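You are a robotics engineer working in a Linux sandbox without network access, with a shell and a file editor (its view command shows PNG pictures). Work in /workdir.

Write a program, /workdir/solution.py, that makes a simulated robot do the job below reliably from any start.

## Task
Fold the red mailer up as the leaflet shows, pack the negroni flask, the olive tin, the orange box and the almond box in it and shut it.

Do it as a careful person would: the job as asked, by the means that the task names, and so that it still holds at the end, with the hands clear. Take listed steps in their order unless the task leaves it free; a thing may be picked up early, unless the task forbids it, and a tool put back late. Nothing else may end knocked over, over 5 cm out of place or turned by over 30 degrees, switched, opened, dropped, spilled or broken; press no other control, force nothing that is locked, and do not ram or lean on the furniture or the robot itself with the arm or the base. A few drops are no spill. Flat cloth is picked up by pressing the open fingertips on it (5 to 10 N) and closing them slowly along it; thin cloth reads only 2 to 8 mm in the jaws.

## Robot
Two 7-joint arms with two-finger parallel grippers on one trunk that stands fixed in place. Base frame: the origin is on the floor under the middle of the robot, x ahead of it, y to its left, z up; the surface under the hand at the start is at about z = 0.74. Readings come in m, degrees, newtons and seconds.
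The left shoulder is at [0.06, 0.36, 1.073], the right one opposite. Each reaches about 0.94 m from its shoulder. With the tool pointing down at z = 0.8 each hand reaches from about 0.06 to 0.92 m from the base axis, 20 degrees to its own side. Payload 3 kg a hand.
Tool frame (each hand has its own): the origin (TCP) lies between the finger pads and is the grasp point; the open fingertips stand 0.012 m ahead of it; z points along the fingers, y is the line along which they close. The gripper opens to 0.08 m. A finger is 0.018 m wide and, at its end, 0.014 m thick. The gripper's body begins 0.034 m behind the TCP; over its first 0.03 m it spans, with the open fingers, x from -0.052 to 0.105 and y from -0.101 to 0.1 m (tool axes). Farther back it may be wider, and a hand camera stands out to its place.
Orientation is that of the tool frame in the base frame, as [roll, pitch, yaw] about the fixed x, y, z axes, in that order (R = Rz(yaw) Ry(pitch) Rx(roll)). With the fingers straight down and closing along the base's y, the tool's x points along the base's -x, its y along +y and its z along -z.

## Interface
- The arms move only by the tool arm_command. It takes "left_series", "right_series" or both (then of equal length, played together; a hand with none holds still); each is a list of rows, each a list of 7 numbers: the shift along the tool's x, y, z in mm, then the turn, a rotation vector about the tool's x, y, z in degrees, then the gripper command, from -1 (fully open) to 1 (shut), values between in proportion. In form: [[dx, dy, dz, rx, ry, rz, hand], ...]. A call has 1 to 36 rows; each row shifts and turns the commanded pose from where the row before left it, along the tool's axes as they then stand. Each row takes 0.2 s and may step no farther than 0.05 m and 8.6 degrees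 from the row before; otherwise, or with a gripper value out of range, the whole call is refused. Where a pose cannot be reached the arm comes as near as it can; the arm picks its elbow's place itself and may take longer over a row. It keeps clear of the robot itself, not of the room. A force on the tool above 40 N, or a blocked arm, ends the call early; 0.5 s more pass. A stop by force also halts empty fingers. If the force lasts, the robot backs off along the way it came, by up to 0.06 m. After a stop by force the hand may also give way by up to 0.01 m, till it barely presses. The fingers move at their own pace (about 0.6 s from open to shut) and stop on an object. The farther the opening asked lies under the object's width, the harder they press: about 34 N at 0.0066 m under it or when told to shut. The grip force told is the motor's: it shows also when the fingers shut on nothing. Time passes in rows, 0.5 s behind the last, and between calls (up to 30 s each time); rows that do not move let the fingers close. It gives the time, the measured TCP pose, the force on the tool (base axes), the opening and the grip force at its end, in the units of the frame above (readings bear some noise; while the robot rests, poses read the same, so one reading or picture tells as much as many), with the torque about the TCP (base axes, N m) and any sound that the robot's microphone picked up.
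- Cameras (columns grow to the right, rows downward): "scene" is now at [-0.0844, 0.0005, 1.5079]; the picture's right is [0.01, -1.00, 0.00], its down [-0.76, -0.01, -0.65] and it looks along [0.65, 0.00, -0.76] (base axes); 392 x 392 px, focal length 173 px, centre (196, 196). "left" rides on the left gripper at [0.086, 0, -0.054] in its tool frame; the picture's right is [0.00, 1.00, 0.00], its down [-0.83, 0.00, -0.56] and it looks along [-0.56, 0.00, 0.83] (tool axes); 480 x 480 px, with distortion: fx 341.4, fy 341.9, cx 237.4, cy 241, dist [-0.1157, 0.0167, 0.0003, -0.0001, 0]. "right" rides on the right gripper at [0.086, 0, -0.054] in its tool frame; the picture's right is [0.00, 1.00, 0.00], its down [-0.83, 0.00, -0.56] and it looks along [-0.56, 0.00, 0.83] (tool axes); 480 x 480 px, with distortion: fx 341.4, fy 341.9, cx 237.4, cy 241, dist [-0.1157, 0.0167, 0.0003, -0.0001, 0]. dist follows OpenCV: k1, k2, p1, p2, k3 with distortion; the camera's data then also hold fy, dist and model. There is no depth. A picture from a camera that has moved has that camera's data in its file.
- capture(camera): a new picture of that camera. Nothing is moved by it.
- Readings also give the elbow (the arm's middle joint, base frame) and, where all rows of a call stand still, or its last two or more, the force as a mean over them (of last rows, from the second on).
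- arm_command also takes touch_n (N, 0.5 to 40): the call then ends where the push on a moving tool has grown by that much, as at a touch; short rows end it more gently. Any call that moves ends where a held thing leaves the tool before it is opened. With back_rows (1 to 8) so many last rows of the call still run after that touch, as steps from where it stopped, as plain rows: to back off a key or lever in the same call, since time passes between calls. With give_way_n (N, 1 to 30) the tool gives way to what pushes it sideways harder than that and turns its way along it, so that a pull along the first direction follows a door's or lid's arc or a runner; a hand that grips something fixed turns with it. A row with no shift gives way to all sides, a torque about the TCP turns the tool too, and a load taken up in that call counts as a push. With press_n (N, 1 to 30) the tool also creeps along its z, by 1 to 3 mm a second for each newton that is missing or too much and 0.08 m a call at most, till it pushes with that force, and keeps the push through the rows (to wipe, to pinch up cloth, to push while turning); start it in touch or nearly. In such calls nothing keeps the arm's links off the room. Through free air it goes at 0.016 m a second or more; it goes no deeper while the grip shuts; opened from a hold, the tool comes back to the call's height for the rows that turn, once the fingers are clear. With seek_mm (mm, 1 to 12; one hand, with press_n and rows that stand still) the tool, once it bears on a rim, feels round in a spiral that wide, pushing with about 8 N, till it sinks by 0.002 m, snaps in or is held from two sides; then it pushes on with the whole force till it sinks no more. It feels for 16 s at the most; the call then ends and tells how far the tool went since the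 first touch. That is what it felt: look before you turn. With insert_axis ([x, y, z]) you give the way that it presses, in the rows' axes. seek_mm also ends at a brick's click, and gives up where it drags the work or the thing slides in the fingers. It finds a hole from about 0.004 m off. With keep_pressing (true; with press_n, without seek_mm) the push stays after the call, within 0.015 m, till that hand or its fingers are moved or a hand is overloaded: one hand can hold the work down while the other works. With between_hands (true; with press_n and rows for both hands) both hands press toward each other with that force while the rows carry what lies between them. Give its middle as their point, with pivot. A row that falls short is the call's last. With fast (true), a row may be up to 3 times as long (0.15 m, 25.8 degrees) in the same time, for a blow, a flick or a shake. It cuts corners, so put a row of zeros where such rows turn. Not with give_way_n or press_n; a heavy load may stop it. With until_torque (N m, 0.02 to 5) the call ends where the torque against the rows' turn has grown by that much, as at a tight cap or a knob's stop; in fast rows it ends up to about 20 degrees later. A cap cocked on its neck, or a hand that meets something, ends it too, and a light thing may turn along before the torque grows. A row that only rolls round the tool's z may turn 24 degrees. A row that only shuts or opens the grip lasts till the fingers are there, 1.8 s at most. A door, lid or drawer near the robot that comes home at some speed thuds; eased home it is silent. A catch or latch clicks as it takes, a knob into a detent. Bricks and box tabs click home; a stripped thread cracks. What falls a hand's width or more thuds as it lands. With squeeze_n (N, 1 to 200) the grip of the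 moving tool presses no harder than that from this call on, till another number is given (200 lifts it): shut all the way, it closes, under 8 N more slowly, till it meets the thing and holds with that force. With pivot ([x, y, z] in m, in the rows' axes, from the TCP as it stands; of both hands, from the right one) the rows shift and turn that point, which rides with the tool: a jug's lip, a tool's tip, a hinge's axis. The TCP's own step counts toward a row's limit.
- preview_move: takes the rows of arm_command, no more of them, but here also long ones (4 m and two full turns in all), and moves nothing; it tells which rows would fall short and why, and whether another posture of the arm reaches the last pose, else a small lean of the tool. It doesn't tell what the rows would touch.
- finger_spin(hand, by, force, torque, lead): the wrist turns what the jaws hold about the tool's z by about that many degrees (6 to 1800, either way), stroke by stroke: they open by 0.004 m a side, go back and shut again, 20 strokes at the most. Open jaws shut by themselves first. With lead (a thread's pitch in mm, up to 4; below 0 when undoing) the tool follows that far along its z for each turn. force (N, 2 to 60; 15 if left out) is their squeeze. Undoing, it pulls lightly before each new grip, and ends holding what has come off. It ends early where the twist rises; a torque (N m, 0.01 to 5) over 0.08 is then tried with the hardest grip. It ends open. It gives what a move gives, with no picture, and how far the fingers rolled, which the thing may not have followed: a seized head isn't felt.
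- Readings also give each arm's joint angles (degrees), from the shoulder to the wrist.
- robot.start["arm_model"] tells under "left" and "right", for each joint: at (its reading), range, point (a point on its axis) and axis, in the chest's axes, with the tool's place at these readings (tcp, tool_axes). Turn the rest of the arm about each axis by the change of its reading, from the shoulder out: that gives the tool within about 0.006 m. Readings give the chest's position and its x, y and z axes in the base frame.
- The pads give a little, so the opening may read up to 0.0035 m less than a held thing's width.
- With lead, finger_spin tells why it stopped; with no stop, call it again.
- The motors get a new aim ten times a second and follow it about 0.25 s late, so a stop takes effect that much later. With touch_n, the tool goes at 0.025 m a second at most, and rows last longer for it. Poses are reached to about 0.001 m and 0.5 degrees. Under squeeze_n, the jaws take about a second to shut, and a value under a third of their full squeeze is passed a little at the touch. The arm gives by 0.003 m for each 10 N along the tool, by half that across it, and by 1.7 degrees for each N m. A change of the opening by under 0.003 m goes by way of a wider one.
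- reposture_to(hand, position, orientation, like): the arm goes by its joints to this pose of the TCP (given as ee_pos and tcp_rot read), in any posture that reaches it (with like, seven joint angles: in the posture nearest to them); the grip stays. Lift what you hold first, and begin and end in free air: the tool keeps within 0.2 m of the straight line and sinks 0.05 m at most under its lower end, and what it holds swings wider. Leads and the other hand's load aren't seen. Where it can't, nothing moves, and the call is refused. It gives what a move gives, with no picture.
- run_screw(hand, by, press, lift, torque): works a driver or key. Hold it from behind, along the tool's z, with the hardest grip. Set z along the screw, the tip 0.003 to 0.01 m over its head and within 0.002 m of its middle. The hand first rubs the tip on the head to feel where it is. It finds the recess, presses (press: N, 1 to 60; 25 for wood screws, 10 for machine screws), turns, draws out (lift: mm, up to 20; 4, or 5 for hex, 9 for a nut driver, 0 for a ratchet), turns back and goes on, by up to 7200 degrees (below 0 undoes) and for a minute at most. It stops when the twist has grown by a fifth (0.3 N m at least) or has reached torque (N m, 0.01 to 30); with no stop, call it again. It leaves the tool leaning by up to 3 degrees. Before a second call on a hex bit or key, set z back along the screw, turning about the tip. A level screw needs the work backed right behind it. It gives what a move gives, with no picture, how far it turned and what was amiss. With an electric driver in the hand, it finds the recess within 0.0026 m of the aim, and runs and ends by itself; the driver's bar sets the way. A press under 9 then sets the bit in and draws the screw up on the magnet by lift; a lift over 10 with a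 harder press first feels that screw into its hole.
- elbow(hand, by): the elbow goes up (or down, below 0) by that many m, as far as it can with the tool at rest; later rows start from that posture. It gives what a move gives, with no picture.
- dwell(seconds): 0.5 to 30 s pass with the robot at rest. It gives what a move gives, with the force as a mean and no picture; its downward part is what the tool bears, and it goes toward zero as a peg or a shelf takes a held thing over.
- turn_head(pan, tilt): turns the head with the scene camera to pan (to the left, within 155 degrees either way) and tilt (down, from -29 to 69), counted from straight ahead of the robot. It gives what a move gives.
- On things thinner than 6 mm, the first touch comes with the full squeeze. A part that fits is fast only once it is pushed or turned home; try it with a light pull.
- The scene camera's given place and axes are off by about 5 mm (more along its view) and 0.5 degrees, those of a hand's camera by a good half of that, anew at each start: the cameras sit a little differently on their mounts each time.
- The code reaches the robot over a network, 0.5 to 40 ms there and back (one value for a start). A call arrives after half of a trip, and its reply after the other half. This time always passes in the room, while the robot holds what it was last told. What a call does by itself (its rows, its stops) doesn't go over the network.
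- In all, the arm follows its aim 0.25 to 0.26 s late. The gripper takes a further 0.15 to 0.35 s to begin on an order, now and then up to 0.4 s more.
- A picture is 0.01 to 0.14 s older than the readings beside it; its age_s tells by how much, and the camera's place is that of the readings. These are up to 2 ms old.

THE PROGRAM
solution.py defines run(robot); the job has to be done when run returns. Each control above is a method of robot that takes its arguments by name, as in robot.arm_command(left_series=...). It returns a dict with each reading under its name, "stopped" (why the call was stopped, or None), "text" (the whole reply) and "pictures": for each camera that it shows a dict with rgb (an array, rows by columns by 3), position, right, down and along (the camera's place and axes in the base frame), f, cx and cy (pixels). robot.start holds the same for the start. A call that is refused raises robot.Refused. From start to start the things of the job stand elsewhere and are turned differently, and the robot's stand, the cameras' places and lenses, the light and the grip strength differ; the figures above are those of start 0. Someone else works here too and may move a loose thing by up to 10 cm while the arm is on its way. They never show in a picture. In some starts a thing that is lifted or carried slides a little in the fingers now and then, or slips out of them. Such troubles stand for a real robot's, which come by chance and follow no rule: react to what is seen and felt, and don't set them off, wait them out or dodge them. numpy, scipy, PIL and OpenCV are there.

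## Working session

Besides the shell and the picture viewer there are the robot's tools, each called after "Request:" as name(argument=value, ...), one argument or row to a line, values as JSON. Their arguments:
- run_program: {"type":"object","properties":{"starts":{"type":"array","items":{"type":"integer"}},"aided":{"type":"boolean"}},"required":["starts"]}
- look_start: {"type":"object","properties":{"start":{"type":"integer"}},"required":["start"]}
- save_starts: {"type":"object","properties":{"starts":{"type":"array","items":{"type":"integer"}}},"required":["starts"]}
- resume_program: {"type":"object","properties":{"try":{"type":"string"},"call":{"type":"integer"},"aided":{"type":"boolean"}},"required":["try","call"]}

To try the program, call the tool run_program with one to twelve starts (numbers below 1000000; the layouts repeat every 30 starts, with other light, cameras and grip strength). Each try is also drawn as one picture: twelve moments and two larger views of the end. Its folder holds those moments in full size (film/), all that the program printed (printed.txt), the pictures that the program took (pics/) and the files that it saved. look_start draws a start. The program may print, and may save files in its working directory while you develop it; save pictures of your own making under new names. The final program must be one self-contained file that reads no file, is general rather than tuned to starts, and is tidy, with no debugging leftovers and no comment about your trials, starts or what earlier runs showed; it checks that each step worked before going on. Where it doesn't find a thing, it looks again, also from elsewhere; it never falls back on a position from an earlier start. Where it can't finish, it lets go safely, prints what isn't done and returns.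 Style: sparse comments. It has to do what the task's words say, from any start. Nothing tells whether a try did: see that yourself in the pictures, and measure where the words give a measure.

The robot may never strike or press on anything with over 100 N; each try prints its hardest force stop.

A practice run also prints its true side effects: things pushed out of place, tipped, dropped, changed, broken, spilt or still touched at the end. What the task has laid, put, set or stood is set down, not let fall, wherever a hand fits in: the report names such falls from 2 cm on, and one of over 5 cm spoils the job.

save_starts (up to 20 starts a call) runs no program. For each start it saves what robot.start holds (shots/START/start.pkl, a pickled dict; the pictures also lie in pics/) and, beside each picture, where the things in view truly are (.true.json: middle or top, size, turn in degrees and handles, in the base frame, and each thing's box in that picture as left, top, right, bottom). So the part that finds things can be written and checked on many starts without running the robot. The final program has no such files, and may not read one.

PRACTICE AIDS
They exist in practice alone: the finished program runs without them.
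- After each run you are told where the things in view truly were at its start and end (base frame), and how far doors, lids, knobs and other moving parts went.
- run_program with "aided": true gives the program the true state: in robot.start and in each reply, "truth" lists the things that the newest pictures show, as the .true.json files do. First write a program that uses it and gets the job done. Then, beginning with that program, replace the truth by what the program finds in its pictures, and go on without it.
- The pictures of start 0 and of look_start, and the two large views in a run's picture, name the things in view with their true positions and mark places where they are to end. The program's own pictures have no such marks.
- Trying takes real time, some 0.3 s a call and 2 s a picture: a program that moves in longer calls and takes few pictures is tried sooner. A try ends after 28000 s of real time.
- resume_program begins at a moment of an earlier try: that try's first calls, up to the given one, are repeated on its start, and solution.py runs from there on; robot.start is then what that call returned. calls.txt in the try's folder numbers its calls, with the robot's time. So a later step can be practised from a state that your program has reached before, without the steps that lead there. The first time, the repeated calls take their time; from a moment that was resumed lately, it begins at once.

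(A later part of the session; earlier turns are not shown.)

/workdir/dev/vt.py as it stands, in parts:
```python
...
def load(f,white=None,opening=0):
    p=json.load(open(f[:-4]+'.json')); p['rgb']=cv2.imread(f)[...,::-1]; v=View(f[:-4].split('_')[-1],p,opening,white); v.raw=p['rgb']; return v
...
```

Request:
run_program(
  starts=[230,231,232,233,234,235,236,237,238,239],
)

```text
start 230: the program ran to its end; ended at 672 s after 401 calls; force stops 0; side effects: none; picture: runs/110_start230/film.png
truly, at the start (base frame, m): red mailer middle [0.55, 0.012, 0.741], turned -118.0 degrees; negroni flask middle [0.655, 0.39, 0.749], turned -53.0 degrees; red mailer inside top [0.553, 0.01, 0.743], turned -118.0 degrees; olive tin middle [0.744, 0.269, 0.749], turned -104.0 degrees; orange box middle [0.597, -0.293, 0.749], turned -34.0 degrees; almond box middle [0.615, -0.42, 0.75], turned 142.0 degrees; red mailer right lid wing middle [0.656, -0.166, 0.741], turned to 0.0 degrees (shut 90.0, open 0.0); red mailer right back ear middle [0.571, -0.136, 0.741], turned to 0.0 degrees (shut 90.0, open 0.0); red mailer left inner wall middle [0.64, 0.183, 0.741], turned to 0.0 degrees (shut 90.0, open 0.0); red mailer left front ear middle [0.529, 0.16, 0.741], turned to -0.0 degrees (shut 90.0, open 0.0); red mailer right inner wall middle [0.46, -0.159, 0.741], turned to 0.0 degrees (shut 90.0, open 0.0); red mailer left wall top middle [0.625, 0.154, 0.741], turned to 0.0 degrees (shut 90.0, open 0.0); red mailer right wall top middle [0.475, -0.131, 0.741], turned to 0.0 degrees (shut 90.0, open 0.0); red mailer left outer wall middle [0.609, 0.125, 0.741], turned to -0.0 degrees (shut 90.0, open 0.0); red mailer right outer wall middle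 [0.49, -0.101, 0.741], turned to -0.0 degrees (shut 90.0, open 0.0); red mailer lid middle [0.705, -0.07, 0.741], turned to -0.0 degrees (shut 90.0, open 0.0)
truly, at the end (base frame, m): red mailer middle [0.59, -0.005, 0.741], turned -93.0 degrees; red mailer left wall top middle [0.594, 0.09, 0.801], turned to 82.0 degrees (shut 90.0, open 0.0); red mailer left front ear middle [0.56, 0.092, 0.771], turned to 89.5 degrees (shut 90.0, open 0.0); red mailer left lid wing middle [0.594, 0.081, 0.776], turned to 92.8 degrees (shut 90.0, open 0.0); red mailer left outer wall middle [0.594, 0.093, 0.771], turned to 89.6 degrees (shut 90.0, open 0.0); red mailer left inner wall middle [0.594, 0.086, 0.772], turned to 97.3 degrees (shut 90.0, open 0.0); red mailer right wall top middle [0.585, -0.1, 0.801], turned to 82.1 degrees (shut 90.0, open 0.0); red mailer right outer wall middle [0.585, -0.103, 0.771], turned to 89.6 degrees (shut 90.0, open 0.0); red mailer lid middle [0.59, -0.005, 0.798], turned to 91.0 degrees (shut 90.0, open 0.0); red mailer right inner wall middle [0.585, -0.096, 0.772], turned to 97.1 degrees (shut 90.0, open 0.0); red mailer front wall middle [0.53, -0.002, 0.771], turned to 87.9 degrees (shut 90.0, open 0.0); red mailer tuck flap middle [0.533, -0.002, 0.77], turned to 88.5 degrees (shut 90.0, open 0.0); red mailer back wall middle [0.648, -0.008, 0.771], turned to 91.3 degrees (shut 90.0, open 0.0)
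truly, parts that move: red mailer right lid wing turns from 90 (shut) to 0 (open) degrees: 0 at the start, 0 to 172 on the way, 92.9 at the end; red mailer right back ear turns from 90 (shut) to 0 (open) degrees: 0 at the start, -31.2 to 140.4 on the way, 89.5 at the end; red mailer left inner wall turns from 90 (shut) to 0 (open) degrees: 0 at the start, 0 to 106.9 on the way, 97.3 at the end; red mailer left front ear turns from 90 (shut) to 0 (open) degrees: -0 at the start, -59.5 to 151.1 on the way, 89.5 at the end; red mailer right inner wall turns from 90 (shut) to 0 (open) degrees: 0 at the start, 0 to 111.4 on the way, 97.1 at the end; red mailer left wall top turns from 90 (shut) to 0 (open) degrees: 0 at the start, 0 to 96.4 on the way, 82 at the end; red mailer right wall top turns from 90 (shut) to 0 (open) degrees: 0 at the start, 0 to 98 on the way, 82.1 at the end; red mailer left outer wall turns from 90 (shut) to 0 (open) degrees: -0 at the start, -1.8 to 90.4 on the way, 89.6 at the end
The mailer is folded, packed and shut.

start 231: the program ran to its end; ended at 658 s after 393 calls; force stops 0; side effects: none; picture: runs/110_start231/film.png
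truly, at the start (base frame, m): red mailer middle [0.565, -0.113, 0.741], turned -109.0 degrees; negroni flask middle [0.532, 0.224, 0.749], turned 40.0 degrees; red mailer inside top [0.568, -0.115, 0.743], turned -109.0 degrees; olive tin middle [0.709, 0.163, 0.749], turned -68.0 degrees; orange box middle [0.777, -0.347, 0.749], turned 61.0 degrees; almond box middle [0.589, -0.538, 0.75], turned 15.0 degrees; red mailer right back ear middle [0.608, -0.256, 0.741], turned to 0.0 degrees (shut 90.0, open 0.0); red mailer right inner wall middle [0.502, -0.296, 0.741], turned to 0.0 degrees (shut 90.0, open 0.0); red mailer right wall top middle [0.512, -0.266, 0.741], turned to 0.0 degrees (shut 90.0, open 0.0); red mailer right lid wing middle [0.696, -0.274, 0.741], turned to 0.0 degrees (shut 90.0, open 0.0); red mailer right outer wall middle [0.523, -0.235, 0.741], turned to -0.0 degrees (shut 90.0, open 0.0); red mailer left front ear middle [0.521, 0.029, 0.741], turned to -0.0 degrees (shut 90.0, open 0.0); red mailer left inner wall middle [0.627, 0.069, 0.741], turned to 0.0 degrees (shut 90.0, open 0.0); red mailer left wall top middle [0.617, 0.039, 0.741], turned to 0.0 degrees (shut 90.0, open 0.0); red mailer left outer wall middle [0.606, 0.008, 0.741], turned to -0.0 degrees (shut 90.0, open 0.0); red mailer right front ear middle [0.443, -0.2, 0.741], turned to -0.0 degrees (shut 90.0, open 0.0)
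truly, at the end (base frame, m): red mailer middle [0.594, -0.004, 0.741], turned -91.0 degrees; red mailer left wall top middle [0.596, 0.091, 0.801], turned to 83.0 degrees (shut 90.0, open 0.0); red mailer left front ear middle [0.562, 0.091, 0.771], turned to 89.5 degrees (shut 90.0, open 0.0); red mailer left lid wing middle [0.596, 0.082, 0.776], turned to 92.7 degrees (shut 90.0, open 0.0); red mailer left outer wall middle [0.596, 0.094, 0.771], turned to 89.6 degrees (shut 90.0, open 0.0); red mailer left inner wall middle [0.596, 0.087, 0.772], turned to 96.2 degrees (shut 90.0, open 0.0); red mailer right wall top middle [0.593, -0.099, 0.801], turned to 81.2 degrees (shut 90.0, open 0.0); red mailer right outer wall middle [0.593, -0.103, 0.771], turned to 89.6 degrees (shut 90.0, open 0.0); red mailer lid middle [0.594, -0.004, 0.798], turned to 91.0 degrees (shut 90.0, open 0.0); red mailer right inner wall middle [0.593, -0.096, 0.773], turned to 98.0 degrees (shut 90.0, open 0.0); red mailer front wall middle [0.534, -0.003, 0.771], turned to 88.0 degrees (shut 90.0, open 0.0); red mailer tuck flap middle [0.538, -0.003, 0.77], turned to 88.5 degrees (shut 90.0, open 0.0); red mailer back wall middle [0.653, -0.005, 0.771], turned to 91.3 degrees (shut 90.0, open 0.0); leaflet middle [0.986, -0.214, 0.873], turned -94.0 degrees
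truly, parts that move: red mailer right back ear turns from 90 (shut) to 0 (open) degrees: 0 at the start, -32.2 to 142.7 on the way, 89.5 at the end; red mailer right inner wall turns from 90 (shut) to 0 (open) degrees: 0 at the start, 0 to 105.9 on the way, 98 at the end; red mailer right wall top turns from 90 (shut) to 0 (open) degrees: 0 at the start, 0 to 97.9 on the way, 81.2 at the end; red mailer right lid wing turns from 90 (shut) to 0 (open) degrees: 0 at the start, 0 to 172 on the way, 92.6 at the end; red mailer right outer wall turns from 90 (shut) to 0 (open) degrees: -0 at the start, -0.6 to 90.5 on the way, 89.6 at the end; red mailer left front ear turns from 90 (shut) to 0 (open) degrees: -0 at the start, -59 to 148.5 on the way, 89.5 at the end; red mailer left inner wall turns from 90 (shut) to 0 (open) degrees: 0 at the start, 0 to 105.8 on the way, 96.2 at the end; red mailer left wall top turns from 90 (shut) to 0 (open) degrees: 0 at the start, -0.1 to 98 on the way, 83 at the end
The mailer is folded, packed and shut.

start 232: the program ran to its end; ended at 709 s after 422 calls; force stops 1, the hardest at 40 N; side effects: none; picture: runs/110_start232/film.png
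truly, at the start (base frame, m): red mailer middle [0.557, -0.022, 0.741], turned -168.0 degrees; negroni flask middle [0.416, 0.327, 0.749], turned 128.0 degrees; red mailer inside top [0.558, -0.026, 0.743], turned -168.0 degrees; olive tin middle [0.64, 0.282, 0.749], turned -6.0 degrees; orange box middle [0.397, -0.211, 0.749], turned 54.0 degrees; almond box middle [0.386, -0.331, 0.75], turned 0.0 degrees; red mailer right lid wing middle [0.488, -0.218, 0.741], turned to 0.0 degrees (shut 90.0, open 0.0); red mailer tuck flap middle [0.612, -0.275, 0.741], turned to -0.0 degrees (shut 90.0, open 0.0); red mailer lid middle [0.594, -0.193, 0.741], turned to -0.0 degrees (shut 90.0, open 0.0); red mailer left front ear middle [0.657, 0.089, 0.741], turned to -0.0 degrees (shut 90.0, open 0.0); red mailer right back ear middle [0.457, -0.133, 0.741], turned to 0.0 degrees (shut 90.0, open 0.0); red mailer front wall middle [0.538, 0.064, 0.741], turned to 0.0 degrees (shut 90.0, open 0.0); red mailer back wall middle [0.576, -0.109, 0.741], turned to -0.0 degrees (shut 90.0, open 0.0); red mailer left outer wall middle [0.682, 0.005, 0.741], turned to -0.0 degrees (shut 90.0, open 0.0); red mailer left lid wing middle [0.701, -0.171, 0.741], turned to 0.0 degrees (shut 90.0, open 0.0); red mailer left wall top middle [0.714, 0.012, 0.741], turned to 0.0 degrees (shut 90.0, open 0.0)
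truly, at the end (base frame, m): red mailer middle [0.579, -0.009, 0.741], turned -91.0 degrees; red mailer left wall top middle [0.58, 0.086, 0.801], turned to 81.8 degrees (shut 90.0, open 0.0); red mailer left lid wing middle [0.581, 0.076, 0.776], turned to 93.0 degrees (shut 90.0, open 0.0); red mailer left outer wall middle [0.58, 0.089, 0.771], turned to 89.6 degrees (shut 90.0, open 0.0); red mailer left inner wall middle [0.58, 0.082, 0.772], turned to 97.4 degrees (shut 90.0, open 0.0); red mailer right wall top middle [0.578, -0.105, 0.801], turned to 82.0 degrees (shut 90.0, open 0.0); red mailer right outer wall middle [0.578, -0.108, 0.771], turned to 89.6 degrees (shut 90.0, open 0.0); red mailer lid middle [0.58, -0.009, 0.798], turned to 91.7 degrees (shut 90.0, open 0.0); red mailer front wall middle [0.52, -0.009, 0.771], turned to 89.1 degrees (shut 90.0, open 0.0); red mailer tuck flap middle [0.523, -0.009, 0.77], turned to 87.8 degrees (shut 90.0, open 0.0); red mailer right inner wall middle [0.578, -0.101, 0.772], turned to 97.2 degrees (shut 90.0, open 0.0); red mailer back wall middle [0.638, -0.01, 0.771], turned to 90.6 degrees (shut 90.0, open 0.0); leaflet middle [0.903, -0.028, 0.873], turned -90.0 degrees
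truly, parts that move: red mailer right lid wing turns from 90 (shut) to 0 (open) degrees: 0 at the start, 0 to 172 on the way, 93.1 at the end; red mailer tuck flap turns from 90 (shut) to 0 (open) degrees: -0 at the start, -0 to 115.8 on the way, 87.8 at the end; red mailer lid turns from 90 (shut) to 0 (open) degrees: -0 at the start, -4.5 to 91.7 on the way, 91.7 at the end; red mailer left front ear turns from 90 (shut) to 0 (open) degrees: -0 at the start, -60.6 to 148.1 on the way, 89.5 at the end; red mailer right back ear turns from 90 (shut) to 0 (open) degrees: 0 at the start, -33.4 to 143 on the way, 89.5 at the end; red mailer front wall turns from 90 (shut) to 0 (open) degrees: 0 at the start, 0 to 155.6 on the way, 89.1 at the end; red mailer back wall turns from 90 (shut) to 0 (open) degrees: -0 at the start, -0.2 to 150.6 on the way, 90.6 at the end; red mailer left outer wall turns from 90 (shut) to 0 (open) degrees: -0 at the start, -1.5 to 90.4 on the way, 89.6 at the end
Trouble: stopped in row 7 (right hand): the force on the tool passed its limit at 40 N (the readings are from after the stop); the commanded pose is now the measured one
The mailer is folded, packed and shut.

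start 233: the program ran to its end; ended at 673 s after 394 calls; force stops 0; side effects: none; picture: runs/110_start233/film.png
truly, at the start (base frame, m): red mailer middle [0.539, -0.025, 0.741], turned -79.0 degrees; negroni flask middle [0.499, 0.277, 0.749], turned -122.0 degrees; red mailer inside top [0.543, -0.024, 0.743], turned -79.0 degrees; olive tin middle [0.609, 0.222, 0.749], turned -24.0 degrees; orange box middle [0.834, -0.36, 0.749], turned -87.0 degrees; almond box middle [0.754, -0.286, 0.75], turned 92.0 degrees; red mailer right inner wall middle [0.577, -0.214, 0.741], turned to 0.0 degrees (shut 90.0, open 0.0); red mailer right wall top middle [0.571, -0.183, 0.741], turned to 0.0 degrees (shut 90.0, open 0.0); red mailer right outer wall middle [0.565, -0.15, 0.741], turned to -0.0 degrees (shut 90.0, open 0.0); red mailer left inner wall middle [0.501, 0.164, 0.741], turned to 0.0 degrees (shut 90.0, open 0.0); red mailer left back ear middle [0.601, 0.111, 0.741], turned to 0.0 degrees (shut 90.0, open 0.0); red mailer left lid wing middle [0.691, 0.117, 0.741], turned to 0.0 degrees (shut 90.0, open 0.0); red mailer right back ear middle [0.649, -0.126, 0.741], turned to 0.0 degrees (shut 90.0, open 0.0); red mailer right front ear middle [0.478, -0.161, 0.741], turned to -0.0 degrees (shut 90.0, open 0.0); red mailer left wall top middle [0.507, 0.133, 0.741], turned to 0.0 degrees (shut 90.0, open 0.0); red mailer left outer wall middle [0.514, 0.101, 0.741], turned to -0.0 degrees (shut 90.0, open 0.0)
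truly, at the end (base frame, m): red mailer middle [0.597, -0.005, 0.741], turned -92.0 degrees; red mailer left wall top middle [0.6, 0.09, 0.801], turned to 81.7 degrees (shut 90.0, open 0.0); red mailer left lid wing middle [0.6, 0.081, 0.776], turned to 93.1 degrees (shut 90.0, open 0.0); red mailer left outer wall middle [0.6, 0.093, 0.771], turned to 89.6 degrees (shut 90.0, open 0.0); red mailer left inner wall middle [0.6, 0.086, 0.772], turned to 97.5 degrees (shut 90.0, open 0.0); red mailer right wall top middle [0.594, -0.1, 0.801], turned to 80.7 degrees (shut 90.0, open 0.0); red mailer right outer wall middle [0.594, -0.104, 0.771], turned to 89.6 degrees (shut 90.0, open 0.0); red mailer lid middle [0.598, -0.005, 0.798], turned to 91.3 degrees (shut 90.0, open 0.0); red mailer front wall middle [0.538, -0.003, 0.771], turned to 89.0 degrees (shut 90.0, open 0.0); red mailer tuck flap middle [0.541, -0.003, 0.77], turned to 88.2 degrees (shut 90.0, open 0.0); red mailer back wall middle [0.656, -0.007, 0.771], turned to 91.0 degrees (shut 90.0, open 0.0); leaflet middle [0.942, -0.054, 0.873], turned -86.0 degrees
truly, parts that move: red mailer right inner wall turns from 90 (shut) to 0 (open) degrees: 0 at the start, 0 to 110.7 on the way, 98.5 at the end; red mailer right wall top turns from 90 (shut) to 0 (open) degrees: 0 at the start, 0 to 97.8 on the way, 80.7 at the end; red mailer right outer wall turns from 90 (shut) to 0 (open) degrees: -0 at the start, -0.5 to 90.4 on the way, 89.6 at the end; red mailer left inner wall turns from 90 (shut) to 0 (open) degrees: 0 at the start, 0 to 109 on the way, 97.5 at the end; red mailer left back ear turns from 90 (shut) to 0 (open) degrees: 0 at the start, -32.2 to 151.4 on the way, 89.5 at the end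; red mailer left lid wing turns from 90 (shut) to 0 (open) degrees: 0 at the start, -5.7 to 172 on the way, 93.1 at the end; red mailer right back ear turns from 90 (shut) to 0 (open) degrees: 0 at the start, -32.2 to 143.1 on the way, 89.5 at the end; red mailer right front ear turns from 90 (shut) to 0 (open) degrees: -0 at the start, -60.3 to 145.5 on the way, 89.5 at the end
The mailer is folded, packed and shut.

start 234: the program ran to its end; ended at 678 s after 392 calls; force stops 0; side effects: none; picture: runs/110_start234/film.png
truly, at the start (base frame, m): red mailer middle [0.545, -0.141, 0.741], turned -107.0 degrees; negroni flask middle [0.567, 0.25, 0.749], turned 8.0 degrees; red mailer inside top [0.549, -0.142, 0.743], turned -107.0 degrees; olive tin middle [0.719, 0.113, 0.749], turned -53.0 degrees; orange box middle [0.533, -0.511, 0.749], turned -49.0 degrees; almond box middle [0.647, -0.423, 0.75], turned 121.0 degrees; red mailer right inner wall middle [0.49, -0.326, 0.741], turned to 0.0 degrees (shut 90.0, open 0.0); red mailer right wall top middle [0.499, -0.295, 0.741], turned to 0.0 degrees (shut 90.0, open 0.0); red mailer right back ear middle [0.594, -0.282, 0.741], turned to 0.0 degrees (shut 90.0, open 0.0); red mailer right outer wall middle [0.509, -0.264, 0.741], turned to -0.0 degrees (shut 90.0, open 0.0); red mailer left inner wall middle [0.6, 0.044, 0.741], turned to 0.0 degrees (shut 90.0, open 0.0); red mailer left wall top middle [0.591, 0.013, 0.741], turned to 0.0 degrees (shut 90.0, open 0.0); red mailer left front ear middle [0.496, 0.0, 0.741], turned to -0.0 degrees (shut 90.0, open 0.0); red mailer right lid wing middle [0.683, -0.296, 0.741], turned to 0.0 degrees (shut 90.0, open 0.0);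 red mailer left outer wall middle [0.582, -0.018, 0.741], turned to -0.0 degrees (shut 90.0, open 0.0); red mailer right front ear middle [0.427, -0.232, 0.741], turned to -0.0 degrees (shut 90.0, open 0.0)
truly, at the end (base frame, m): red mailer middle [0.588, -0.009, 0.741], turned -91.0 degrees; red mailer left wall top middle [0.59, 0.086, 0.801], turned to 81.5 degrees (shut 90.0, open 0.0); red mailer left lid wing middle [0.59, 0.077, 0.776], turned to 92.6 degrees (shut 90.0, open 0.0); red mailer left outer wall middle [0.591, 0.09, 0.771], turned to 89.6 degrees (shut 90.0, open 0.0); red mailer left inner wall middle [0.59, 0.083, 0.772], turned to 97.7 degrees (shut 90.0, open 0.0); red mailer right wall top middle [0.586, -0.104, 0.801], turned to 81.4 degrees (shut 90.0, open 0.0); red mailer right outer wall middle [0.586, -0.107, 0.771], turned to 89.6 degrees (shut 90.0, open 0.0); red mailer lid middle [0.588, -0.009, 0.798], turned to 91.0 degrees (shut 90.0, open 0.0); red mailer front wall middle [0.529, -0.007, 0.771], turned to 89.1 degrees (shut 90.0, open 0.0); red mailer tuck flap middle [0.532, -0.007, 0.77], turned to 88.6 degrees (shut 90.0, open 0.0); red mailer right lid wing middle [0.586, -0.095, 0.776], turned to 92.7 degrees (shut 90.0, open 0.0); red mailer back wall middle [0.646, -0.01, 0.771], turned to 91.3 degrees (shut 90.0, open 0.0)
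truly, parts that move: red mailer right inner wall turns from 90 (shut) to 0 (open) degrees: 0 at the start, 0 to 104.7 on the way, 97.8 at the end; red mailer right wall top turns from 90 (shut) to 0 (open) degrees: 0 at the start, 0 to 97 on the way, 81.4 at the end; red mailer right back ear turns from 90 (shut) to 0 (open) degrees: 0 at the start, -35.1 to 144.1 on the way, 89.5 at the end; red mailer right outer wall turns from 90 (shut) to 0 (open) degrees: -0 at the start, -0.6 to 90.5 on the way, 89.6 at the end; red mailer left inner wall turns from 90 (shut) to 0 (open) degrees: 0 at the start, 0 to 110 on the way, 97.7 at the end; red mailer left wall top turns from 90 (shut) to 0 (open) degrees: 0 at the start, -0.1 to 97.9 on the way, 81.5 at the end; red mailer left front ear turns from 90 (shut) to 0 (open) degrees: -0 at the start, -60.8 to 148 on the way, 89.5 at the end; red mailer right lid wing turns from 90 (shut) to 0 (open) degrees: 0 at the start, 0 to 172 on the way, 92.7 at the end
The mailer is folded, packed and shut.

start 235: the program ran to its end; ended at 666 s after 399 calls; force stops 0; side effects: none; picture: runs/110_start235/film.png
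truly, at the start (base frame, m): red mailer middle [0.582, -0.057, 0.741], turned -54.0 degrees; negroni flask middle [0.596, 0.5, 0.749], turned -44.0 degrees; red mailer inside top [0.586, -0.055, 0.743], turned -54.0 degrees; olive tin middle [0.789, 0.296, 0.749], turned 109.0 degrees; orange box middle [0.715, -0.324, 0.749], turned 3.0 degrees; almond box middle [0.572, -0.295, 0.75], turned -90.0 degrees; red mailer right front ear middle [0.584, -0.206, 0.741], turned to -0.0 degrees (shut 90.0, open 0.0); red mailer right wall top middle [0.678, -0.186, 0.741], turned to 0.0 degrees (shut 90.0, open 0.0); red mailer right outer wall middle [0.658, -0.16, 0.741], turned to -0.0 degrees (shut 90.0, open 0.0); red mailer right inner wall middle [0.697, -0.212, 0.741], turned to 0.0 degrees (shut 90.0, open 0.0); red mailer front wall middle [0.511, -0.109, 0.741], turned to 0.0 degrees (shut 90.0, open 0.0); red mailer right back ear middle [0.724, -0.103, 0.741], turned to 0.0 degrees (shut 90.0, open 0.0); red mailer back wall middle [0.654, -0.004, 0.741], turned to -0.0 degrees (shut 90.0, open 0.0); red mailer left back ear middle [0.581, 0.092, 0.741], turned to 0.0 degrees (shut 90.0, open 0.0); red mailer left inner wall middle [0.468, 0.098, 0.741], turned to 0.0 degrees (shut 90.0, open 0.0); red mailer left lid wing middle [0.66, 0.135, 0.741], turned to 0.0 degrees (shut 90.0, open 0.0)
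truly, at the end (base frame, m): red mailer middle [0.596, -0.004, 0.741], turned -91.0 degrees; red mailer left wall top middle [0.599, 0.091, 0.801], turned to 82.1 degrees (shut 90.0, open 0.0); red mailer left lid wing middle [0.598, 0.082, 0.776], turned to 93.0 degrees (shut 90.0, open 0.0); red mailer left outer wall middle [0.599, 0.094, 0.771], turned to 89.6 degrees (shut 90.0, open 0.0); red mailer left inner wall middle [0.598, 0.087, 0.772], turned to 97.2 degrees (shut 90.0, open 0.0); red mailer right wall top middle [0.594, -0.099, 0.801], turned to 80.7 degrees (shut 90.0, open 0.0); red mailer right outer wall middle [0.594, -0.103, 0.771], turned to 89.6 degrees (shut 90.0, open 0.0); red mailer lid middle [0.596, -0.004, 0.798], turned to 91.0 degrees (shut 90.0, open 0.0); red mailer front wall middle [0.536, -0.003, 0.771], turned to 88.3 degrees (shut 90.0, open 0.0); red mailer tuck flap middle [0.54, -0.003, 0.77], turned to 88.6 degrees (shut 90.0, open 0.0); red mailer back wall middle [0.655, -0.006, 0.771], turned to 91.3 degrees (shut 90.0, open 0.0)
truly, parts that move: red mailer right front ear turns from 90 (shut) to 0 (open) degrees: -0 at the start, -53.3 to 149 on the way, 89.5 at the end; red mailer right wall top turns from 90 (shut) to 0 (open) degrees: 0 at the start, 0 to 98 on the way, 80.7 at the end; red mailer right outer wall turns from 90 (shut) to 0 (open) degrees: -0 at the start, -0.5 to 90.5 on the way, 89.6 at the end; red mailer right inner wall turns from 90 (shut) to 0 (open) degrees: 0 at the start, 0 to 110 on the way, 98.5 at the end; red mailer front wall turns from 90 (shut) to 0 (open) degrees: 0 at the start, 0 to 153.5 on the way, 88.3 at the end; red mailer right back ear turns from 90 (shut) to 0 (open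) degrees: 0 at the start, -32.9 to 146.3 on the way, 89.5 at the end; red mailer back wall turns from 90 (shut) to 0 (open) degrees: -0 at the start, -0.2 to 150.4 on the way, 91.3 at the end; red mailer left back ear turns from 90 (shut) to 0 (open) degrees: 0 at the start, -32.9 to 148.8 on the way, 89.5 at the end
The mailer is folded, packed and shut.

start 236: the program ran to its end; ended at 691 s after 401 calls; force stops 0; side effects: none; picture: runs/110_start236/film.png
truly, at the start (base frame, m): red mailer middle [0.697, -0.198, 0.741], turned 81.0 degrees; negroni flask middle [0.844, 0.192, 0.749], turned -172.0 degrees; red mailer inside top [0.693, -0.197, 0.743], turned 81.0 degrees; olive tin middle [0.609, 0.154, 0.749], turned -106.0 degrees; orange box middle [0.611, -0.526, 0.749], turned 22.0 degrees; almond box middle [0.534, -0.394, 0.75], turned -119.0 degrees; red mailer left back ear middle [0.592, -0.304, 0.741], turned to 0.0 degrees (shut 90.0, open 0.0); red mailer left lid wing middle [0.505, -0.277, 0.741], turned to 0.0 degrees (shut 90.0, open 0.0); red mailer left wall top middle [0.671, -0.357, 0.741], turned to 0.0 degrees (shut 90.0, open 0.0); red mailer left inner wall middle [0.666, -0.389, 0.741], turned to 0.0 degrees (shut 90.0, open 0.0); red mailer left outer wall middle [0.677, -0.324, 0.741], turned to -0.0 degrees (shut 90.0, open 0.0); red mailer back wall middle [0.609, -0.184, 0.741], turned to -0.0 degrees (shut 90.0, open 0.0); red mailer lid middle [0.523, -0.17, 0.741], turned to -0.0 degrees (shut 90.0, open 0.0); red mailer left front ear middle [0.764, -0.331, 0.741], turned to -0.0 degrees (shut 90.0, open 0.0); red mailer tuck flap middle [0.441, -0.157, 0.741], turned to -0.0 degrees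 (shut 90.0, open 0.0); red mailer right lid wing middle [0.539, -0.063, 0.741], turned to 0.0 degrees (shut 90.0, open 0.0)
truly, at the end (base frame, m): red mailer left wall top middle [0.598, 0.09, 0.801], turned to 82.6 degrees (shut 90.0, open 0.0); red mailer left lid wing middle [0.597, 0.081, 0.776], turned to 92.5 degrees (shut 90.0, open 0.0); red mailer left outer wall middle [0.598, 0.094, 0.771], turned to 89.6 degrees (shut 90.0, open 0.0); red mailer left inner wall middle [0.598, 0.087, 0.772], turned to 96.7 degrees (shut 90.0, open 0.0); red mailer right wall top middle [0.59, -0.1, 0.801], turned to 81.3 degrees (shut 90.0, open 0.0); red mailer right outer wall middle [0.59, -0.103, 0.771], turned to 89.6 degrees (shut 90.0, open 0.0); red mailer lid middle [0.594, -0.005, 0.798], turned to 91.0 degrees (shut 90.0, open 0.0); red mailer right inner wall middle [0.59, -0.096, 0.773], turned to 98.0 degrees (shut 90.0, open 0.0); red mailer front wall middle [0.534, -0.002, 0.771], turned to 89.1 degrees (shut 90.0, open 0.0); red mailer tuck flap middle [0.538, -0.002, 0.77], turned to 88.6 degrees (shut 90.0, open 0.0); red mailer back wall middle [0.652, -0.007, 0.771], turned to 91.3 degrees (shut 90.0, open 0.0)
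truly, parts that move: red mailer left back ear turns from 90 (shut) to 0 (open) degrees: 0 at the start, -30.5 to 148 on the way, 89.5 at the end; red mailer left lid wing turns from 90 (shut) to 0 (open) degrees: 0 at the start, -11.6 to 172 on the way, 92.5 at the end; red mailer left wall top turns from 90 (shut) to 0 (open) degrees: 0 at the start, -0.2 to 97.9 on the way, 82.6 at the end; red mailer left inner wall turns from 90 (shut) to 0 (open) degrees: 0 at the start, 0 to 110.1 on the way, 96.7 at the end; red mailer left outer wall turns from 90 (shut) to 0 (open) degrees: -0 at the start, -1.4 to 90.4 on the way, 89.6 at the end; red mailer back wall turns from 90 (shut) to 0 (open) degrees: -0 at the start, -0.2 to 149.8 on the way, 91.3 at the end; red mailer lid turns from 90 (shut) to 0 (open) degrees: -0 at the start, -3.6 to 91.2 on the way, 91 at the end; red mailer left front ear turns from 90 (shut) to 0 (open) degrees: -0 at the start, -52.2 to 146.3 on the way, 89.5 at the end
The mailer is folded, packed and shut.

start 237: the program ran to its end; ended at 703 s after 406 calls; force stops 0; side effects: none; picture: runs/110_start237/film.png
truly, at the start (base frame, m): red mailer middle [0.537, -0.193, 0.741], turned -79.0 degrees; negroni flask middle [0.492, 0.279, 0.749], turned -50.0 degrees; red mailer inside top [0.541, -0.192, 0.743], turned -79.0 degrees; olive tin middle [0.63, 0.131, 0.749], turned -117.0 degrees; orange box middle [0.735, -0.383, 0.749], turned -83.0 degrees; almond box middle [0.58, -0.496, 0.75], turned 64.0 degrees; red mailer right front ear middle [0.474, -0.329, 0.741], turned to -0.0 degrees (shut 90.0, open 0.0); red mailer right wall top middle [0.567, -0.351, 0.741], turned to 0.0 degrees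 (shut 90.0, open 0.0); red mailer right outer wall middle [0.561, -0.319, 0.741], turned to -0.0 degrees (shut 90.0, open 0.0); red mailer right inner wall middle [0.574, -0.383, 0.741], turned to 0.0 degrees (shut 90.0, open 0.0); red mailer front wall middle [0.45, -0.21, 0.741], turned to 0.0 degrees (shut 90.0, open 0.0); red mailer left inner wall middle [0.5, -0.004, 0.741], turned to 0.0 degrees (shut 90.0, open 0.0); red mailer right back ear middle [0.646, -0.295, 0.741], turned to 0.0 degrees (shut 90.0, open 0.0); red mailer left back ear middle [0.599, -0.058, 0.741], turned to 0.0 degrees (shut 90.0, open 0.0); red mailer left lid wing middle [0.689, -0.053, 0.741], turned to 0.0 degrees (shut 90.0, open 0.0); red mailer left wall top middle [0.506, -0.035, 0.741], turned to 0.0 degrees (shut 90.0, open 0.0)
truly, at the end (base frame, m): red mailer middle [0.593, -0.013, 0.741], turned -94.0 degrees; red mailer left wall top middle [0.599, 0.082, 0.801], turned to 81.6 degrees (shut 90.0, open 0.0); red mailer left lid wing middle [0.599, 0.073, 0.776], turned to 92.8 degrees (shut 90.0, open 0.0); red mailer left outer wall middle [0.599, 0.085, 0.771], turned to 89.6 degrees (shut 90.0, open 0.0); red mailer left inner wall middle [0.599, 0.078, 0.772], turned to 97.7 degrees (shut 90.0, open 0.0); red mailer right wall top middle [0.586, -0.108, 0.801], turned to 82.1 degrees (shut 90.0, open 0.0); red mailer right outer wall middle [0.586, -0.111, 0.771], turned to 89.6 degrees (shut 90.0, open 0.0); red mailer lid middle [0.593, -0.013, 0.798], turned to 91.2 degrees (shut 90.0, open 0.0); red mailer front wall middle [0.533, -0.009, 0.771], turned to 89.0 degrees (shut 90.0, open 0.0); red mailer right inner wall middle [0.587, -0.104, 0.772], turned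 to 97.1 degrees (shut 90.0, open 0.0); red mailer tuck flap middle [0.537, -0.009, 0.77], turned to 88.3 degrees (shut 90.0, open 0.0); red mailer right lid wing middle [0.587, -0.099, 0.776], turned to 92.4 degrees (shut 90.0, open 0.0); red mailer back wall middle [0.651, -0.017, 0.771], turned to 91.1 degrees (shut 90.0, open 0.0); leaflet middle [0.951, -0.147, 0.873], turned -91.0 degrees
truly, parts that move: red mailer right front ear turns from 90 (shut) to 0 (open) degrees: -0 at the start, -60.2 to 147.7 on the way, 89.5 at the end; red mailer right wall top turns from 90 (shut) to 0 (open) degrees: 0 at the start, 0 to 97.6 on the way, 82.1 at the end; red mailer right outer wall turns from 90 (shut) to 0 (open) degrees: -0 at the start, -0.5 to 90.5 on the way, 89.6 at the end; red mailer right inner wall turns from 90 (shut) to 0 (open) degrees: 0 at the start, 0 to 104 on the way, 97.1 at the end; red mailer front wall turns from 90 (shut) to 0 (open) degrees: 0 at the start, 0 to 156.7 on the way, 89 at the end; red mailer left inner wall turns from 90 (shut) to 0 (open) degrees: 0 at the start, 0 to 109 on the way, 97.7 at the end; red mailer right back ear turns from 90 (shut) to 0 (open) degrees: 0 at the start, -32.4 to 144.2 on the way, 89.5 at the end; red mailer left back ear turns from 90 (shut) to 0 (open) degrees: 0 at the start, -32.4 to 149.9 on the way, 89.5 at the end
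The mailer is folded, packed and shut.

start 238: the program ran to its end; ended at 661 s after 395 calls; force stops 0; side effects: none; picture: runs/110_start238/film.png
truly, at the start (base frame, m): red mailer middle [0.553, 0.053, 0.741], turned -89.0 degrees; negroni flask middle [0.751, 0.405, 0.749], turned -67.0 degrees; red mailer inside top [0.557, 0.054, 0.743], turned -89.0 degrees; olive tin middle [0.704, 0.268, 0.749], turned -156.0 degrees; orange box middle [0.647, -0.288, 0.749], turned -16.0 degrees; almond box middle [0.754, -0.207, 0.75], turned 130.0 degrees; red mailer right inner wall middle [0.558, -0.14, 0.741], turned to 0.0 degrees (shut 90.0, open 0.0); red mailer right wall top middle [0.557, -0.107, 0.741], turned to 0.0 degrees (shut 90.0, open 0.0); red mailer right back ear middle [0.643, -0.065, 0.741], turned to 0.0 degrees (shut 90.0, open 0.0); red mailer right outer wall middle [0.556, -0.075, 0.741], turned to -0.0 degrees (shut 90.0, open 0.0); red mailer left inner wall middle [0.548, 0.247, 0.741], turned to 0.0 degrees (shut 90.0, open 0.0); red mailer left wall top middle [0.549, 0.214, 0.741], turned to 0.0 degrees (shut 90.0, open 0.0); red mailer right lid wing middle [0.732, -0.051, 0.741], turned to 0.0 degrees (shut 90.0, open 0.0); red mailer left front ear middle [0.463, 0.172, 0.741], turned to -0.0 degrees (shut 90.0, open 0.0); red mailer left outer wall middle [0.55, 0.181, 0.741], turned to -0.0 degrees (shut 90.0, open 0.0); red mailer right front ear middle [0.469, -0.07, 0.741], turned to -0.0 degrees (shut 90.0, open 0.0)
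truly, at the end (base frame, m): red mailer middle [0.595, 0.0, 0.741], turned -92.0 degrees; red mailer left wall top middle [0.598, 0.095, 0.801], turned to 81.2 degrees (shut 90.0, open 0.0); red mailer left lid wing middle [0.598, 0.086, 0.776], turned to 92.6 degrees (shut 90.0, open 0.0); red mailer left outer wall middle [0.598, 0.099, 0.771], turned to 89.6 degrees (shut 90.0, open 0.0); red mailer left inner wall middle [0.598, 0.092, 0.773], turned to 98.0 degrees (shut 90.0, open 0.0); red mailer right wall top middle [0.592, -0.095, 0.801], turned to 81.4 degrees (shut 90.0, open 0.0); red mailer right outer wall middle [0.592, -0.098, 0.771], turned to 89.6 degrees (shut 90.0, open 0.0); red mailer lid middle [0.595, 0.0, 0.798], turned to 91.0 degrees (shut 90.0, open 0.0); red mailer front wall middle [0.536, 0.002, 0.771], turned to 88.8 degrees (shut 90.0, open 0.0); red mailer tuck flap middle [0.539, 0.002, 0.77], turned to 88.6 degrees (shut 90.0, open 0.0); red mailer back wall middle [0.653, -0.002, 0.771], turned to 91.3 degrees (shut 90.0, open 0.0)
truly, parts that move: red mailer right inner wall turns from 90 (shut) to 0 (open) degrees: 0 at the start, 0 to 107.6 on the way, 97.8 at the end; red mailer right wall top turns from 90 (shut) to 0 (open) degrees: 0 at the start, 0 to 97.7 on the way, 81.4 at the end; red mailer right back ear turns from 90 (shut) to 0 (open) degrees: 0 at the start, -29.1 to 141.9 on the way, 89.5 at the end; red mailer right outer wall turns from 90 (shut) to 0 (open) degrees: -0 at the start, -0.5 to 90.4 on the way, 89.6 at the end; red mailer left inner wall turns from 90 (shut) to 0 (open) degrees: 0 at the start, 0 to 110 on the way, 98 at the end; red mailer left wall top turns from 90 (shut) to 0 (open)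 degrees: 0 at the start, 0 to 98.3 on the way, 81.2 at the end; red mailer right lid wing turns from 90 (shut) to 0 (open) degrees: 0 at the start, 0 to 172 on the way, 93 at the end; red mailer left front ear turns from 90 (shut) to 0 (open) degrees: -0 at the start, -55.2 to 150.9 on the way, 89.5 at the end
The mailer is folded, packed and shut.

start 239: the program ran to its end; ended at 683 s after 395 calls; force stops 0; side effects: none; picture: runs/110_start239/film.png
truly, at the start (base frame, m): red mailer middle [0.465, 0.074, 0.741], turned -83.0 degrees; negroni flask middle [0.449, 0.361, 0.749], turned -1.0 degrees; red mailer inside top [0.469, 0.074, 0.743], turned -83.0 degrees; olive tin middle [0.66, 0.369, 0.749], turned 124.0 degrees; orange box middle [0.75, -0.156, 0.749], turned 153.0 degrees; almond box middle [0.497, -0.37, 0.75], turned 150.0 degrees; red mailer right inner wall middle [0.49, -0.118, 0.741], turned to 0.0 degrees (shut 90.0, open 0.0); red mailer right wall top middle [0.486, -0.086, 0.741], turned to 0.0 degrees (shut 90.0, open 0.0); red mailer right back ear middle [0.567, -0.035, 0.741], turned to 0.0 degrees (shut 90.0, open 0.0); red mailer right outer wall middle [0.481, -0.053, 0.741], turned to -0.0 degrees (shut 90.0, open 0.0); red mailer right lid wing middle [0.654, -0.012, 0.741], turned to 0.0 degrees (shut 90.0, open 0.0); red mailer right front ear middle [0.394, -0.058, 0.741], turned to -0.0 degrees (shut 90.0, open 0.0); red mailer left inner wall middle [0.44, 0.265, 0.741], turned to 0.0 degrees (shut 90.0, open 0.0); red mailer left back ear middle [0.536, 0.205, 0.741], turned to 0.0 degrees (shut 90.0, open 0.0); red mailer left wall top middle [0.444, 0.233, 0.741], turned to 0.0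 degrees (shut 90.0, open 0.0); red mailer left lid wing middle [0.626, 0.204, 0.741], turned to 0.0 degrees (shut 90.0, open 0.0)
truly, at the end (base frame, m): red mailer left wall top middle [0.585, 0.089, 0.801], turned to 82.8 degrees (shut 90.0, open 0.0); red mailer left lid wing middle [0.584, 0.079, 0.776], turned to 93.6 degrees (shut 90.0, open 0.0); red mailer left outer wall middle [0.585, 0.092, 0.771], turned to 89.6 degrees (shut 90.0, open 0.0); red mailer left inner wall middle [0.585, 0.085, 0.772], turned to 96.4 degrees (shut 90.0, open 0.0); red mailer right wall top middle [0.575, -0.101, 0.801], turned to 80.1 degrees (shut 90.0, open 0.0); red mailer right outer wall middle [0.574, -0.104, 0.771], turned to 89.6 degrees (shut 90.0, open 0.0); red mailer lid middle [0.58, -0.006, 0.798], turned to 91.0 degrees (shut 90.0, open 0.0); red mailer front wall middle [0.52, -0.003, 0.771], turned to 89.1 degrees (shut 90.0, open 0.0); red mailer right lid wing middle [0.575, -0.092, 0.776], turned to 93.3 degrees (shut 90.0, open 0.0); red mailer tuck flap middle [0.523, -0.003, 0.77], turned to 88.6 degrees (shut 90.0, open 0.0); red mailer back wall middle [0.638, -0.009, 0.771], turned to 91.3 degrees (shut 90.0, open 0.0); leaflet middle [0.912, 0.133, 0.873], turned -90.0 degrees
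truly, parts that move: red mailer right inner wall turns from 90 (shut) to 0 (open) degrees: 0 at the start, 0 to 110.1 on the way, 99.1 at the end; red mailer right wall top turns from 90 (shut) to 0 (open) degrees: 0 at the start, 0 to 88.2 on the way, 80.1 at the end; red mailer right back ear turns from 90 (shut) to 0 (open) degrees: 0 at the start, -31.8 to 136.1 on the way, 89.5 at the end; red mailer right outer wall turns from 90 (shut) to 0 (open) degrees: -0 at the start, -0.6 to 90.6 on the way, 89.6 at the end; red mailer right lid wing turns from 90 (shut) to 0 (open) degrees: 0 at the start, 0 to 172 on the way, 93.3 at the end; red mailer right front ear turns from 90 (shut) to 0 (open) degrees: -0 at the start, -55.6 to 152.2 on the way, 89.5 at the end; red mailer left inner wall turns from 90 (shut) to 0 (open) degrees: 0 at the start, 0 to 109.1 on the way, 96.4 at the end; red mailer left back ear turns from 90 (shut) to 0 (open) degrees: 0 at the start, -31.8 to 150.2 on the way, 89.5 at the end
The mailer is folded, packed and shut.
```

```bash
cd /workdir && python3 dev/ends.py 110; grep -n -i "stop\|limit" runs/110_start232/calls.txt | head; head -5 runs/110_start232/calls.txt; cat dev/ends.py
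```

```text
1 1.3 s arm_command
2 1.3 s capture
3 1.3 s capture
4 3.4 s arm_command
5 3.4 s capture
import cv2,glob,sys,numpy as np
rows=[]
for d in sorted(glob.glob(f'runs/{sys.argv[1]}_*')):
    fs=sorted(glob.glob(d+'/pics/*.png'))
    a=cv2.imread(fs[-11]); b=cv2.imread(fs[-2]); c=cv2.imread(fs[-1])
    t=np.vstack([cv2.resize(x,(300,300),interpolation=cv2.INTER_AREA)[:230] for x in (a,b)])
    t=np.uint8(255*(t/255.)**0.7)
    cv2.putText(t,d.split('start')[1],(5,18),0,0.6,(0,255,255),2); rows.append(t)
n=5 if len(rows)%5==0 else 6
while len(rows)%n: rows.append(rows[0]*0)
cv2.imwrite('dev/v.png',np.vstack([np.hstack(rows[i:i+n]) for i in range(0,len(rows),n)]))
```

View /workdir/dev/v.png

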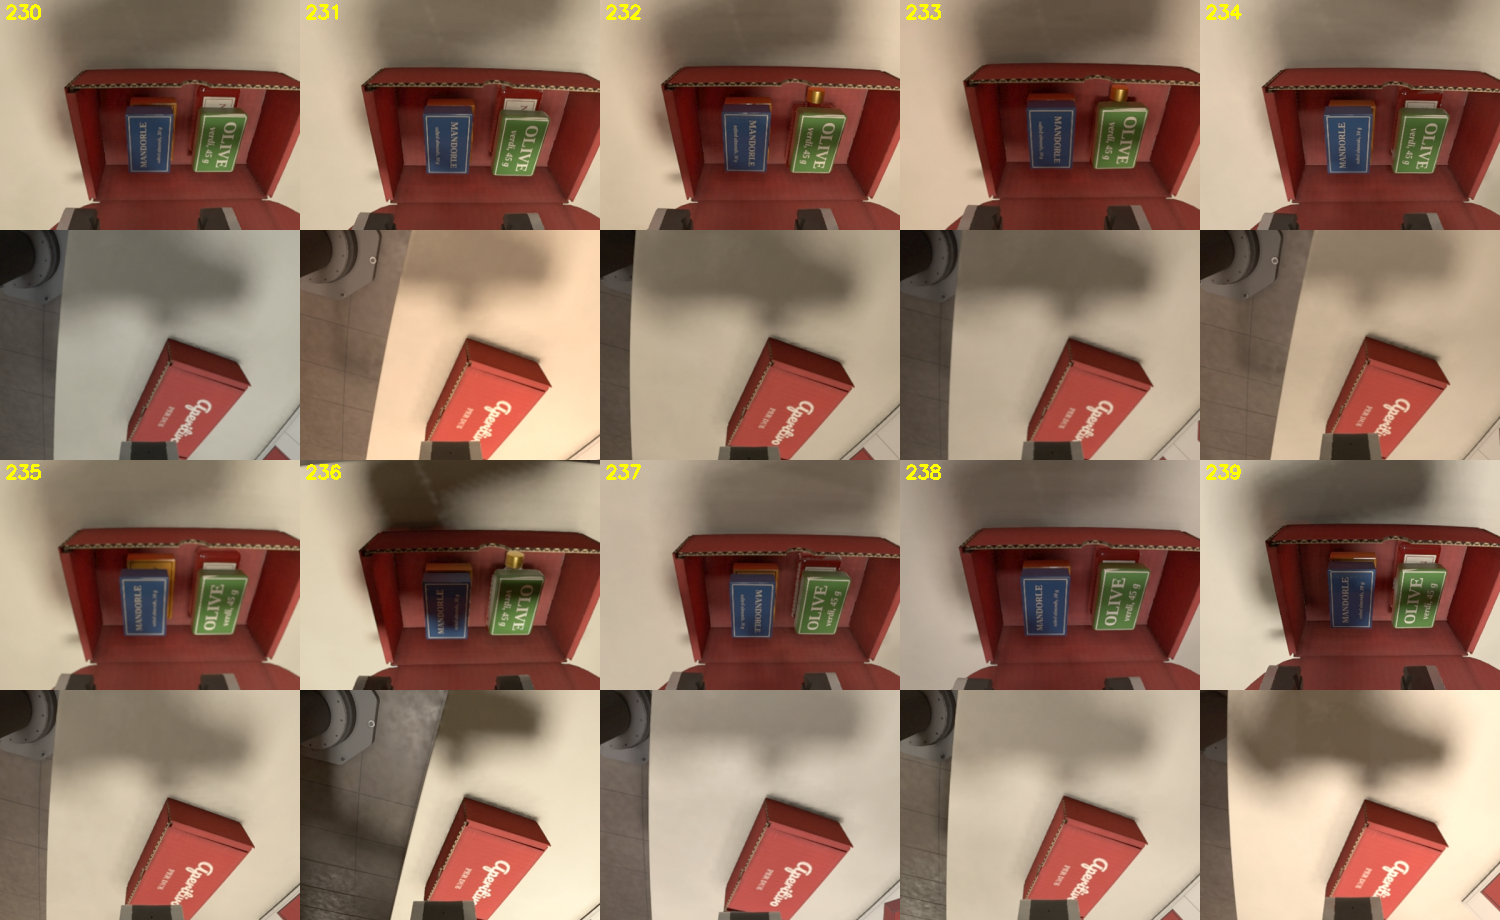

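```bash
cd /workdir && grep -n -E "reposture|dwell" runs/110_start232/calls.txt | tr '\n' ';'; echo; awk '{printf "%s:%s:%s ", $1,$2,substr($4,1,3)}' runs/110_start232/calls.txt | cut -c1-2600; ls runs/110_start232/pics | head -60 | tr '\n' ' '
```

```text
79:79 101.6 s reposture_to;80:80 103.8 s reposture_to;92:92 123.8 s reposture_to;93:93 126.9 s reposture_to;125:125 176.4 s reposture_to;126:126 177.5 s reposture_to;135:135 196.9 s dwell;140:140 206.6 s reposture_to;152:152 223.7 s dwell;
1:1.3:arm 2:1.3:cap 3:1.3:cap 4:3.4:arm 5:3.4:cap 6:3.4:cap 7:7.5:arm 8:7.5:cap 9:7.5:cap 10:9.4:arm 11:12.7:arm 12:12.7:cap 13:13.9:arm 14:15.4:arm 15:17.0:arm 16:17.9:arm 17:18.8:arm 18:20.7:arm 19:23.0:arm 20:24.9:arm 21:26.0:arm 22:26.0:cap 23:26.8:arm 24:28.9:arm 25:28.9:cap 26:29.9:arm 27:31.6:arm 28:33.4:arm 29:34.3:arm 30:35.4:arm 31:37.3:arm 32:39.2:arm 33:41.1:arm 34:42.2:arm 35:42.2:cap 36:43.0:arm 37:44.6:arm 38:44.6:cap 39:45.6:arm 40:47.4:arm 41:49.0:arm 42:50.0:arm 43:50.9:arm 44:53.4:arm 45:55.5:arm 46:57.4:arm 47:58.5:arm 48:58.5:cap 49:59.3:arm 50:61.2:arm 51:61.2:cap 52:62.5:arm 53:64.2:arm 54:66.0:arm 55:66.9:arm 56:67.8:arm 57:70.1:arm 58:72.3:arm 59:74.2:arm 60:75.4:arm 61:75.4:cap 62:77.7:arm 63:77.7:cap 64:77.8:cap 65:82.1:arm 66:82.1:cap 67:82.1:cap 68:84.7:arm 69:84.7:cap 70:84.7:cap 71:87.2:arm 72:88.9:arm 73:89.6:arm 74:97.4:arm 75:98.7:arm 76:100.0:arm 77:100.0:cap 78:100.1:cap 79:101.6:rep 80:103.8:rep 81:105.8:arm 82:106.8:arm 83:107.9:arm 84:109.2:arm 85:110.1:arm 86:111.0:arm 87:113.1:arm 88:114.6:arm 89:116.7:arm 90:119.5:arm 91:121.3:arm 92:123.8:rep 93:126.9:rep 94:130.4:arm 95:130.4:cap 96:130.4:cap 97:134.0:arm 98:134.0:cap 99:134.0:cap 100:139.4:arm 101:139.4:cap 102:139.4:cap 103:141.6:arm 104:143.3:arm 105:149.0:arm 106:149.9:arm 107:151.2:arm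 108:153.9:arm 109:153.9:cap 110:153.9:cap 111:158.2:arm 112:158.2:cap 113:158.2:cap 114:160.7:arm 115:160.8:cap 116:160.8:cap 117:163.4:arm 118:165.3:arm 119:166.0:arm 120:172.5:arm 121:173.8:arm 122:175.2:arm 123:175.2:cap 124:175.3:cap 125:176.4:rep 126:177.5:rep 127:180.0:arm 128:180.9:arm 129:182.0:arm 130:183.3:arm 131:184.2:arm 132:186.3:arm 133:190.8:arm 134:194.4:arm 135:196.9:dwe 136:199.6:arm 137:200.8:arm 138:201.4:arm 139:204.3:arm 140:206.6:rep 141:206.6:cap 142:206.6:cap 143:208.7:arm 144:210.0:arm 145:211.1:arm 146:212.3:arm 147:213.2:arm 148:213.9:arm 149:217.7:arm 150:218.3:arm 151:222.5:arm 152:223.7:dwe 153:224.6:arm 154:227.3:arm 155:228.6:arm 156:230.2:arm 157:231.4:arm 158:232.7:arm 159:233.8:arm 160:234.9:arm 161:236.2:arm 162:237.1:arm 163:239.7:arm 164:243.0:arm 165:245.1:arm 166:249.4:arm 167:250.5:arm 168:251.2:arm 169:252.7:arm 170:254.0:arm 171:255.1:arm 172:258.8:arm 173:261.8:arm 174:262.7:arm 175:263.6:arm 176:266.7:arm 177:266.7:cap 178:266.7:cap 179:269.0:arm 180:270.1:arm 181:271.2:arm 182:272.4:arm 183:274.1:arm 184:274.8:arm 185:280.9:arm 186:281.6:arm 187:282.5:arm 188:285.3:arm 189:285.3:cap 190:291.1:arm 191:292.8:arm 192:295.5:arm 193:296.6:arm 194:297.9:arm 195:300.2:arm 196:301.6:arm 197:302.9:arm 198:305.2:arm 199:307.3:arm 200:309
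000_left.json 000_left.png 000_right.json 000_right.png 000_scene.json 000_scene.png 002_left.json 002_left.png 003_right.json 003_right.png 005_left.json 005_left.png 006_right.json 006_right.png 009_left.json 009_left.png 010_right.json 010_right.png 014_right.json 014_right.png 026_right.json 026_right.png 030_left.json 030_left.png 042_left.json 042_left.png 045_left.json 045_left.png 058_left.json 058_left.png 061_right.json 061_right.png 074_right.json 074_right.png 076_left.json 076_left.png 077_right.json 077_right.png 080_left.json 080_left.png 081_right.json 081_right.png 083_left.json 083_left.png 084_right.json 084_right.png 093_left.json 093_left.png 094_right.json 094_right.png 116_left.json 116_left.png 117_right.json 117_right.png 119_left.json 119_left.png 120_right.json 120_right.png 123_left.json 123_left.png 
```

```bash
cd /workdir && python3 - <<'E'
import cv2,glob,numpy as np,json
fs=sorted(glob.glob('runs/110_start232/pics/*.png'))
names=['093_left','094_right','116_left','117_right','119_left','120_right','123_left','124_right']
ims=[]
for n in names:
    im=cv2.imread(f'runs/110_start232/pics/{n}.png'); j=json.load(open(f'runs/110_start232/pics/{n}.json'))
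    print(n,np.round(j['position'],3))
    im=cv2.resize(im,(380,380)); cv2.putText(im,n,(5,18),0,0.6,(0,255,255),2); ims.append(im)
cv2.imwrite('dev/v.png',np.vstack([np.hstack(ims[0::2]),np.hstack(ims[1::2])]))
E
ls dev/*.py | tr '\n' ' '
```

```text
093_left [0.43  0.14  1.021]
094_right [ 0.43  -0.362  1.021]
116_left [0.449 0.358 1.076]
117_right [ 0.449 -0.359  1.075]
119_left [0.465 0.302 1.198]
120_right [ 0.465 -0.298  1.199]
123_left [0.429 0.143 1.02 ]
124_right [ 0.43  -0.362  1.022]
dev/arm.py dev/e.py dev/ends.py dev/final_104.py dev/final_110.py dev/hook.py dev/inj.py dev/last_inj.py dev/lib0.py dev/lib1.py dev/mkset.py dev/mont.py dev/moved.py dev/q.py dev/rect.py dev/sides.py dev/sum.py dev/survey.py dev/t.py dev/t1.py dev/t2.py dev/t3.py dev/t4.py dev/t5.py dev/t6.py dev/t7.py dev/t8.py dev/t9.py dev/top.py dev/vt.py dev/x.py dev/x1.py dev/x2.py dev/x3.py dev/xd.py 
```

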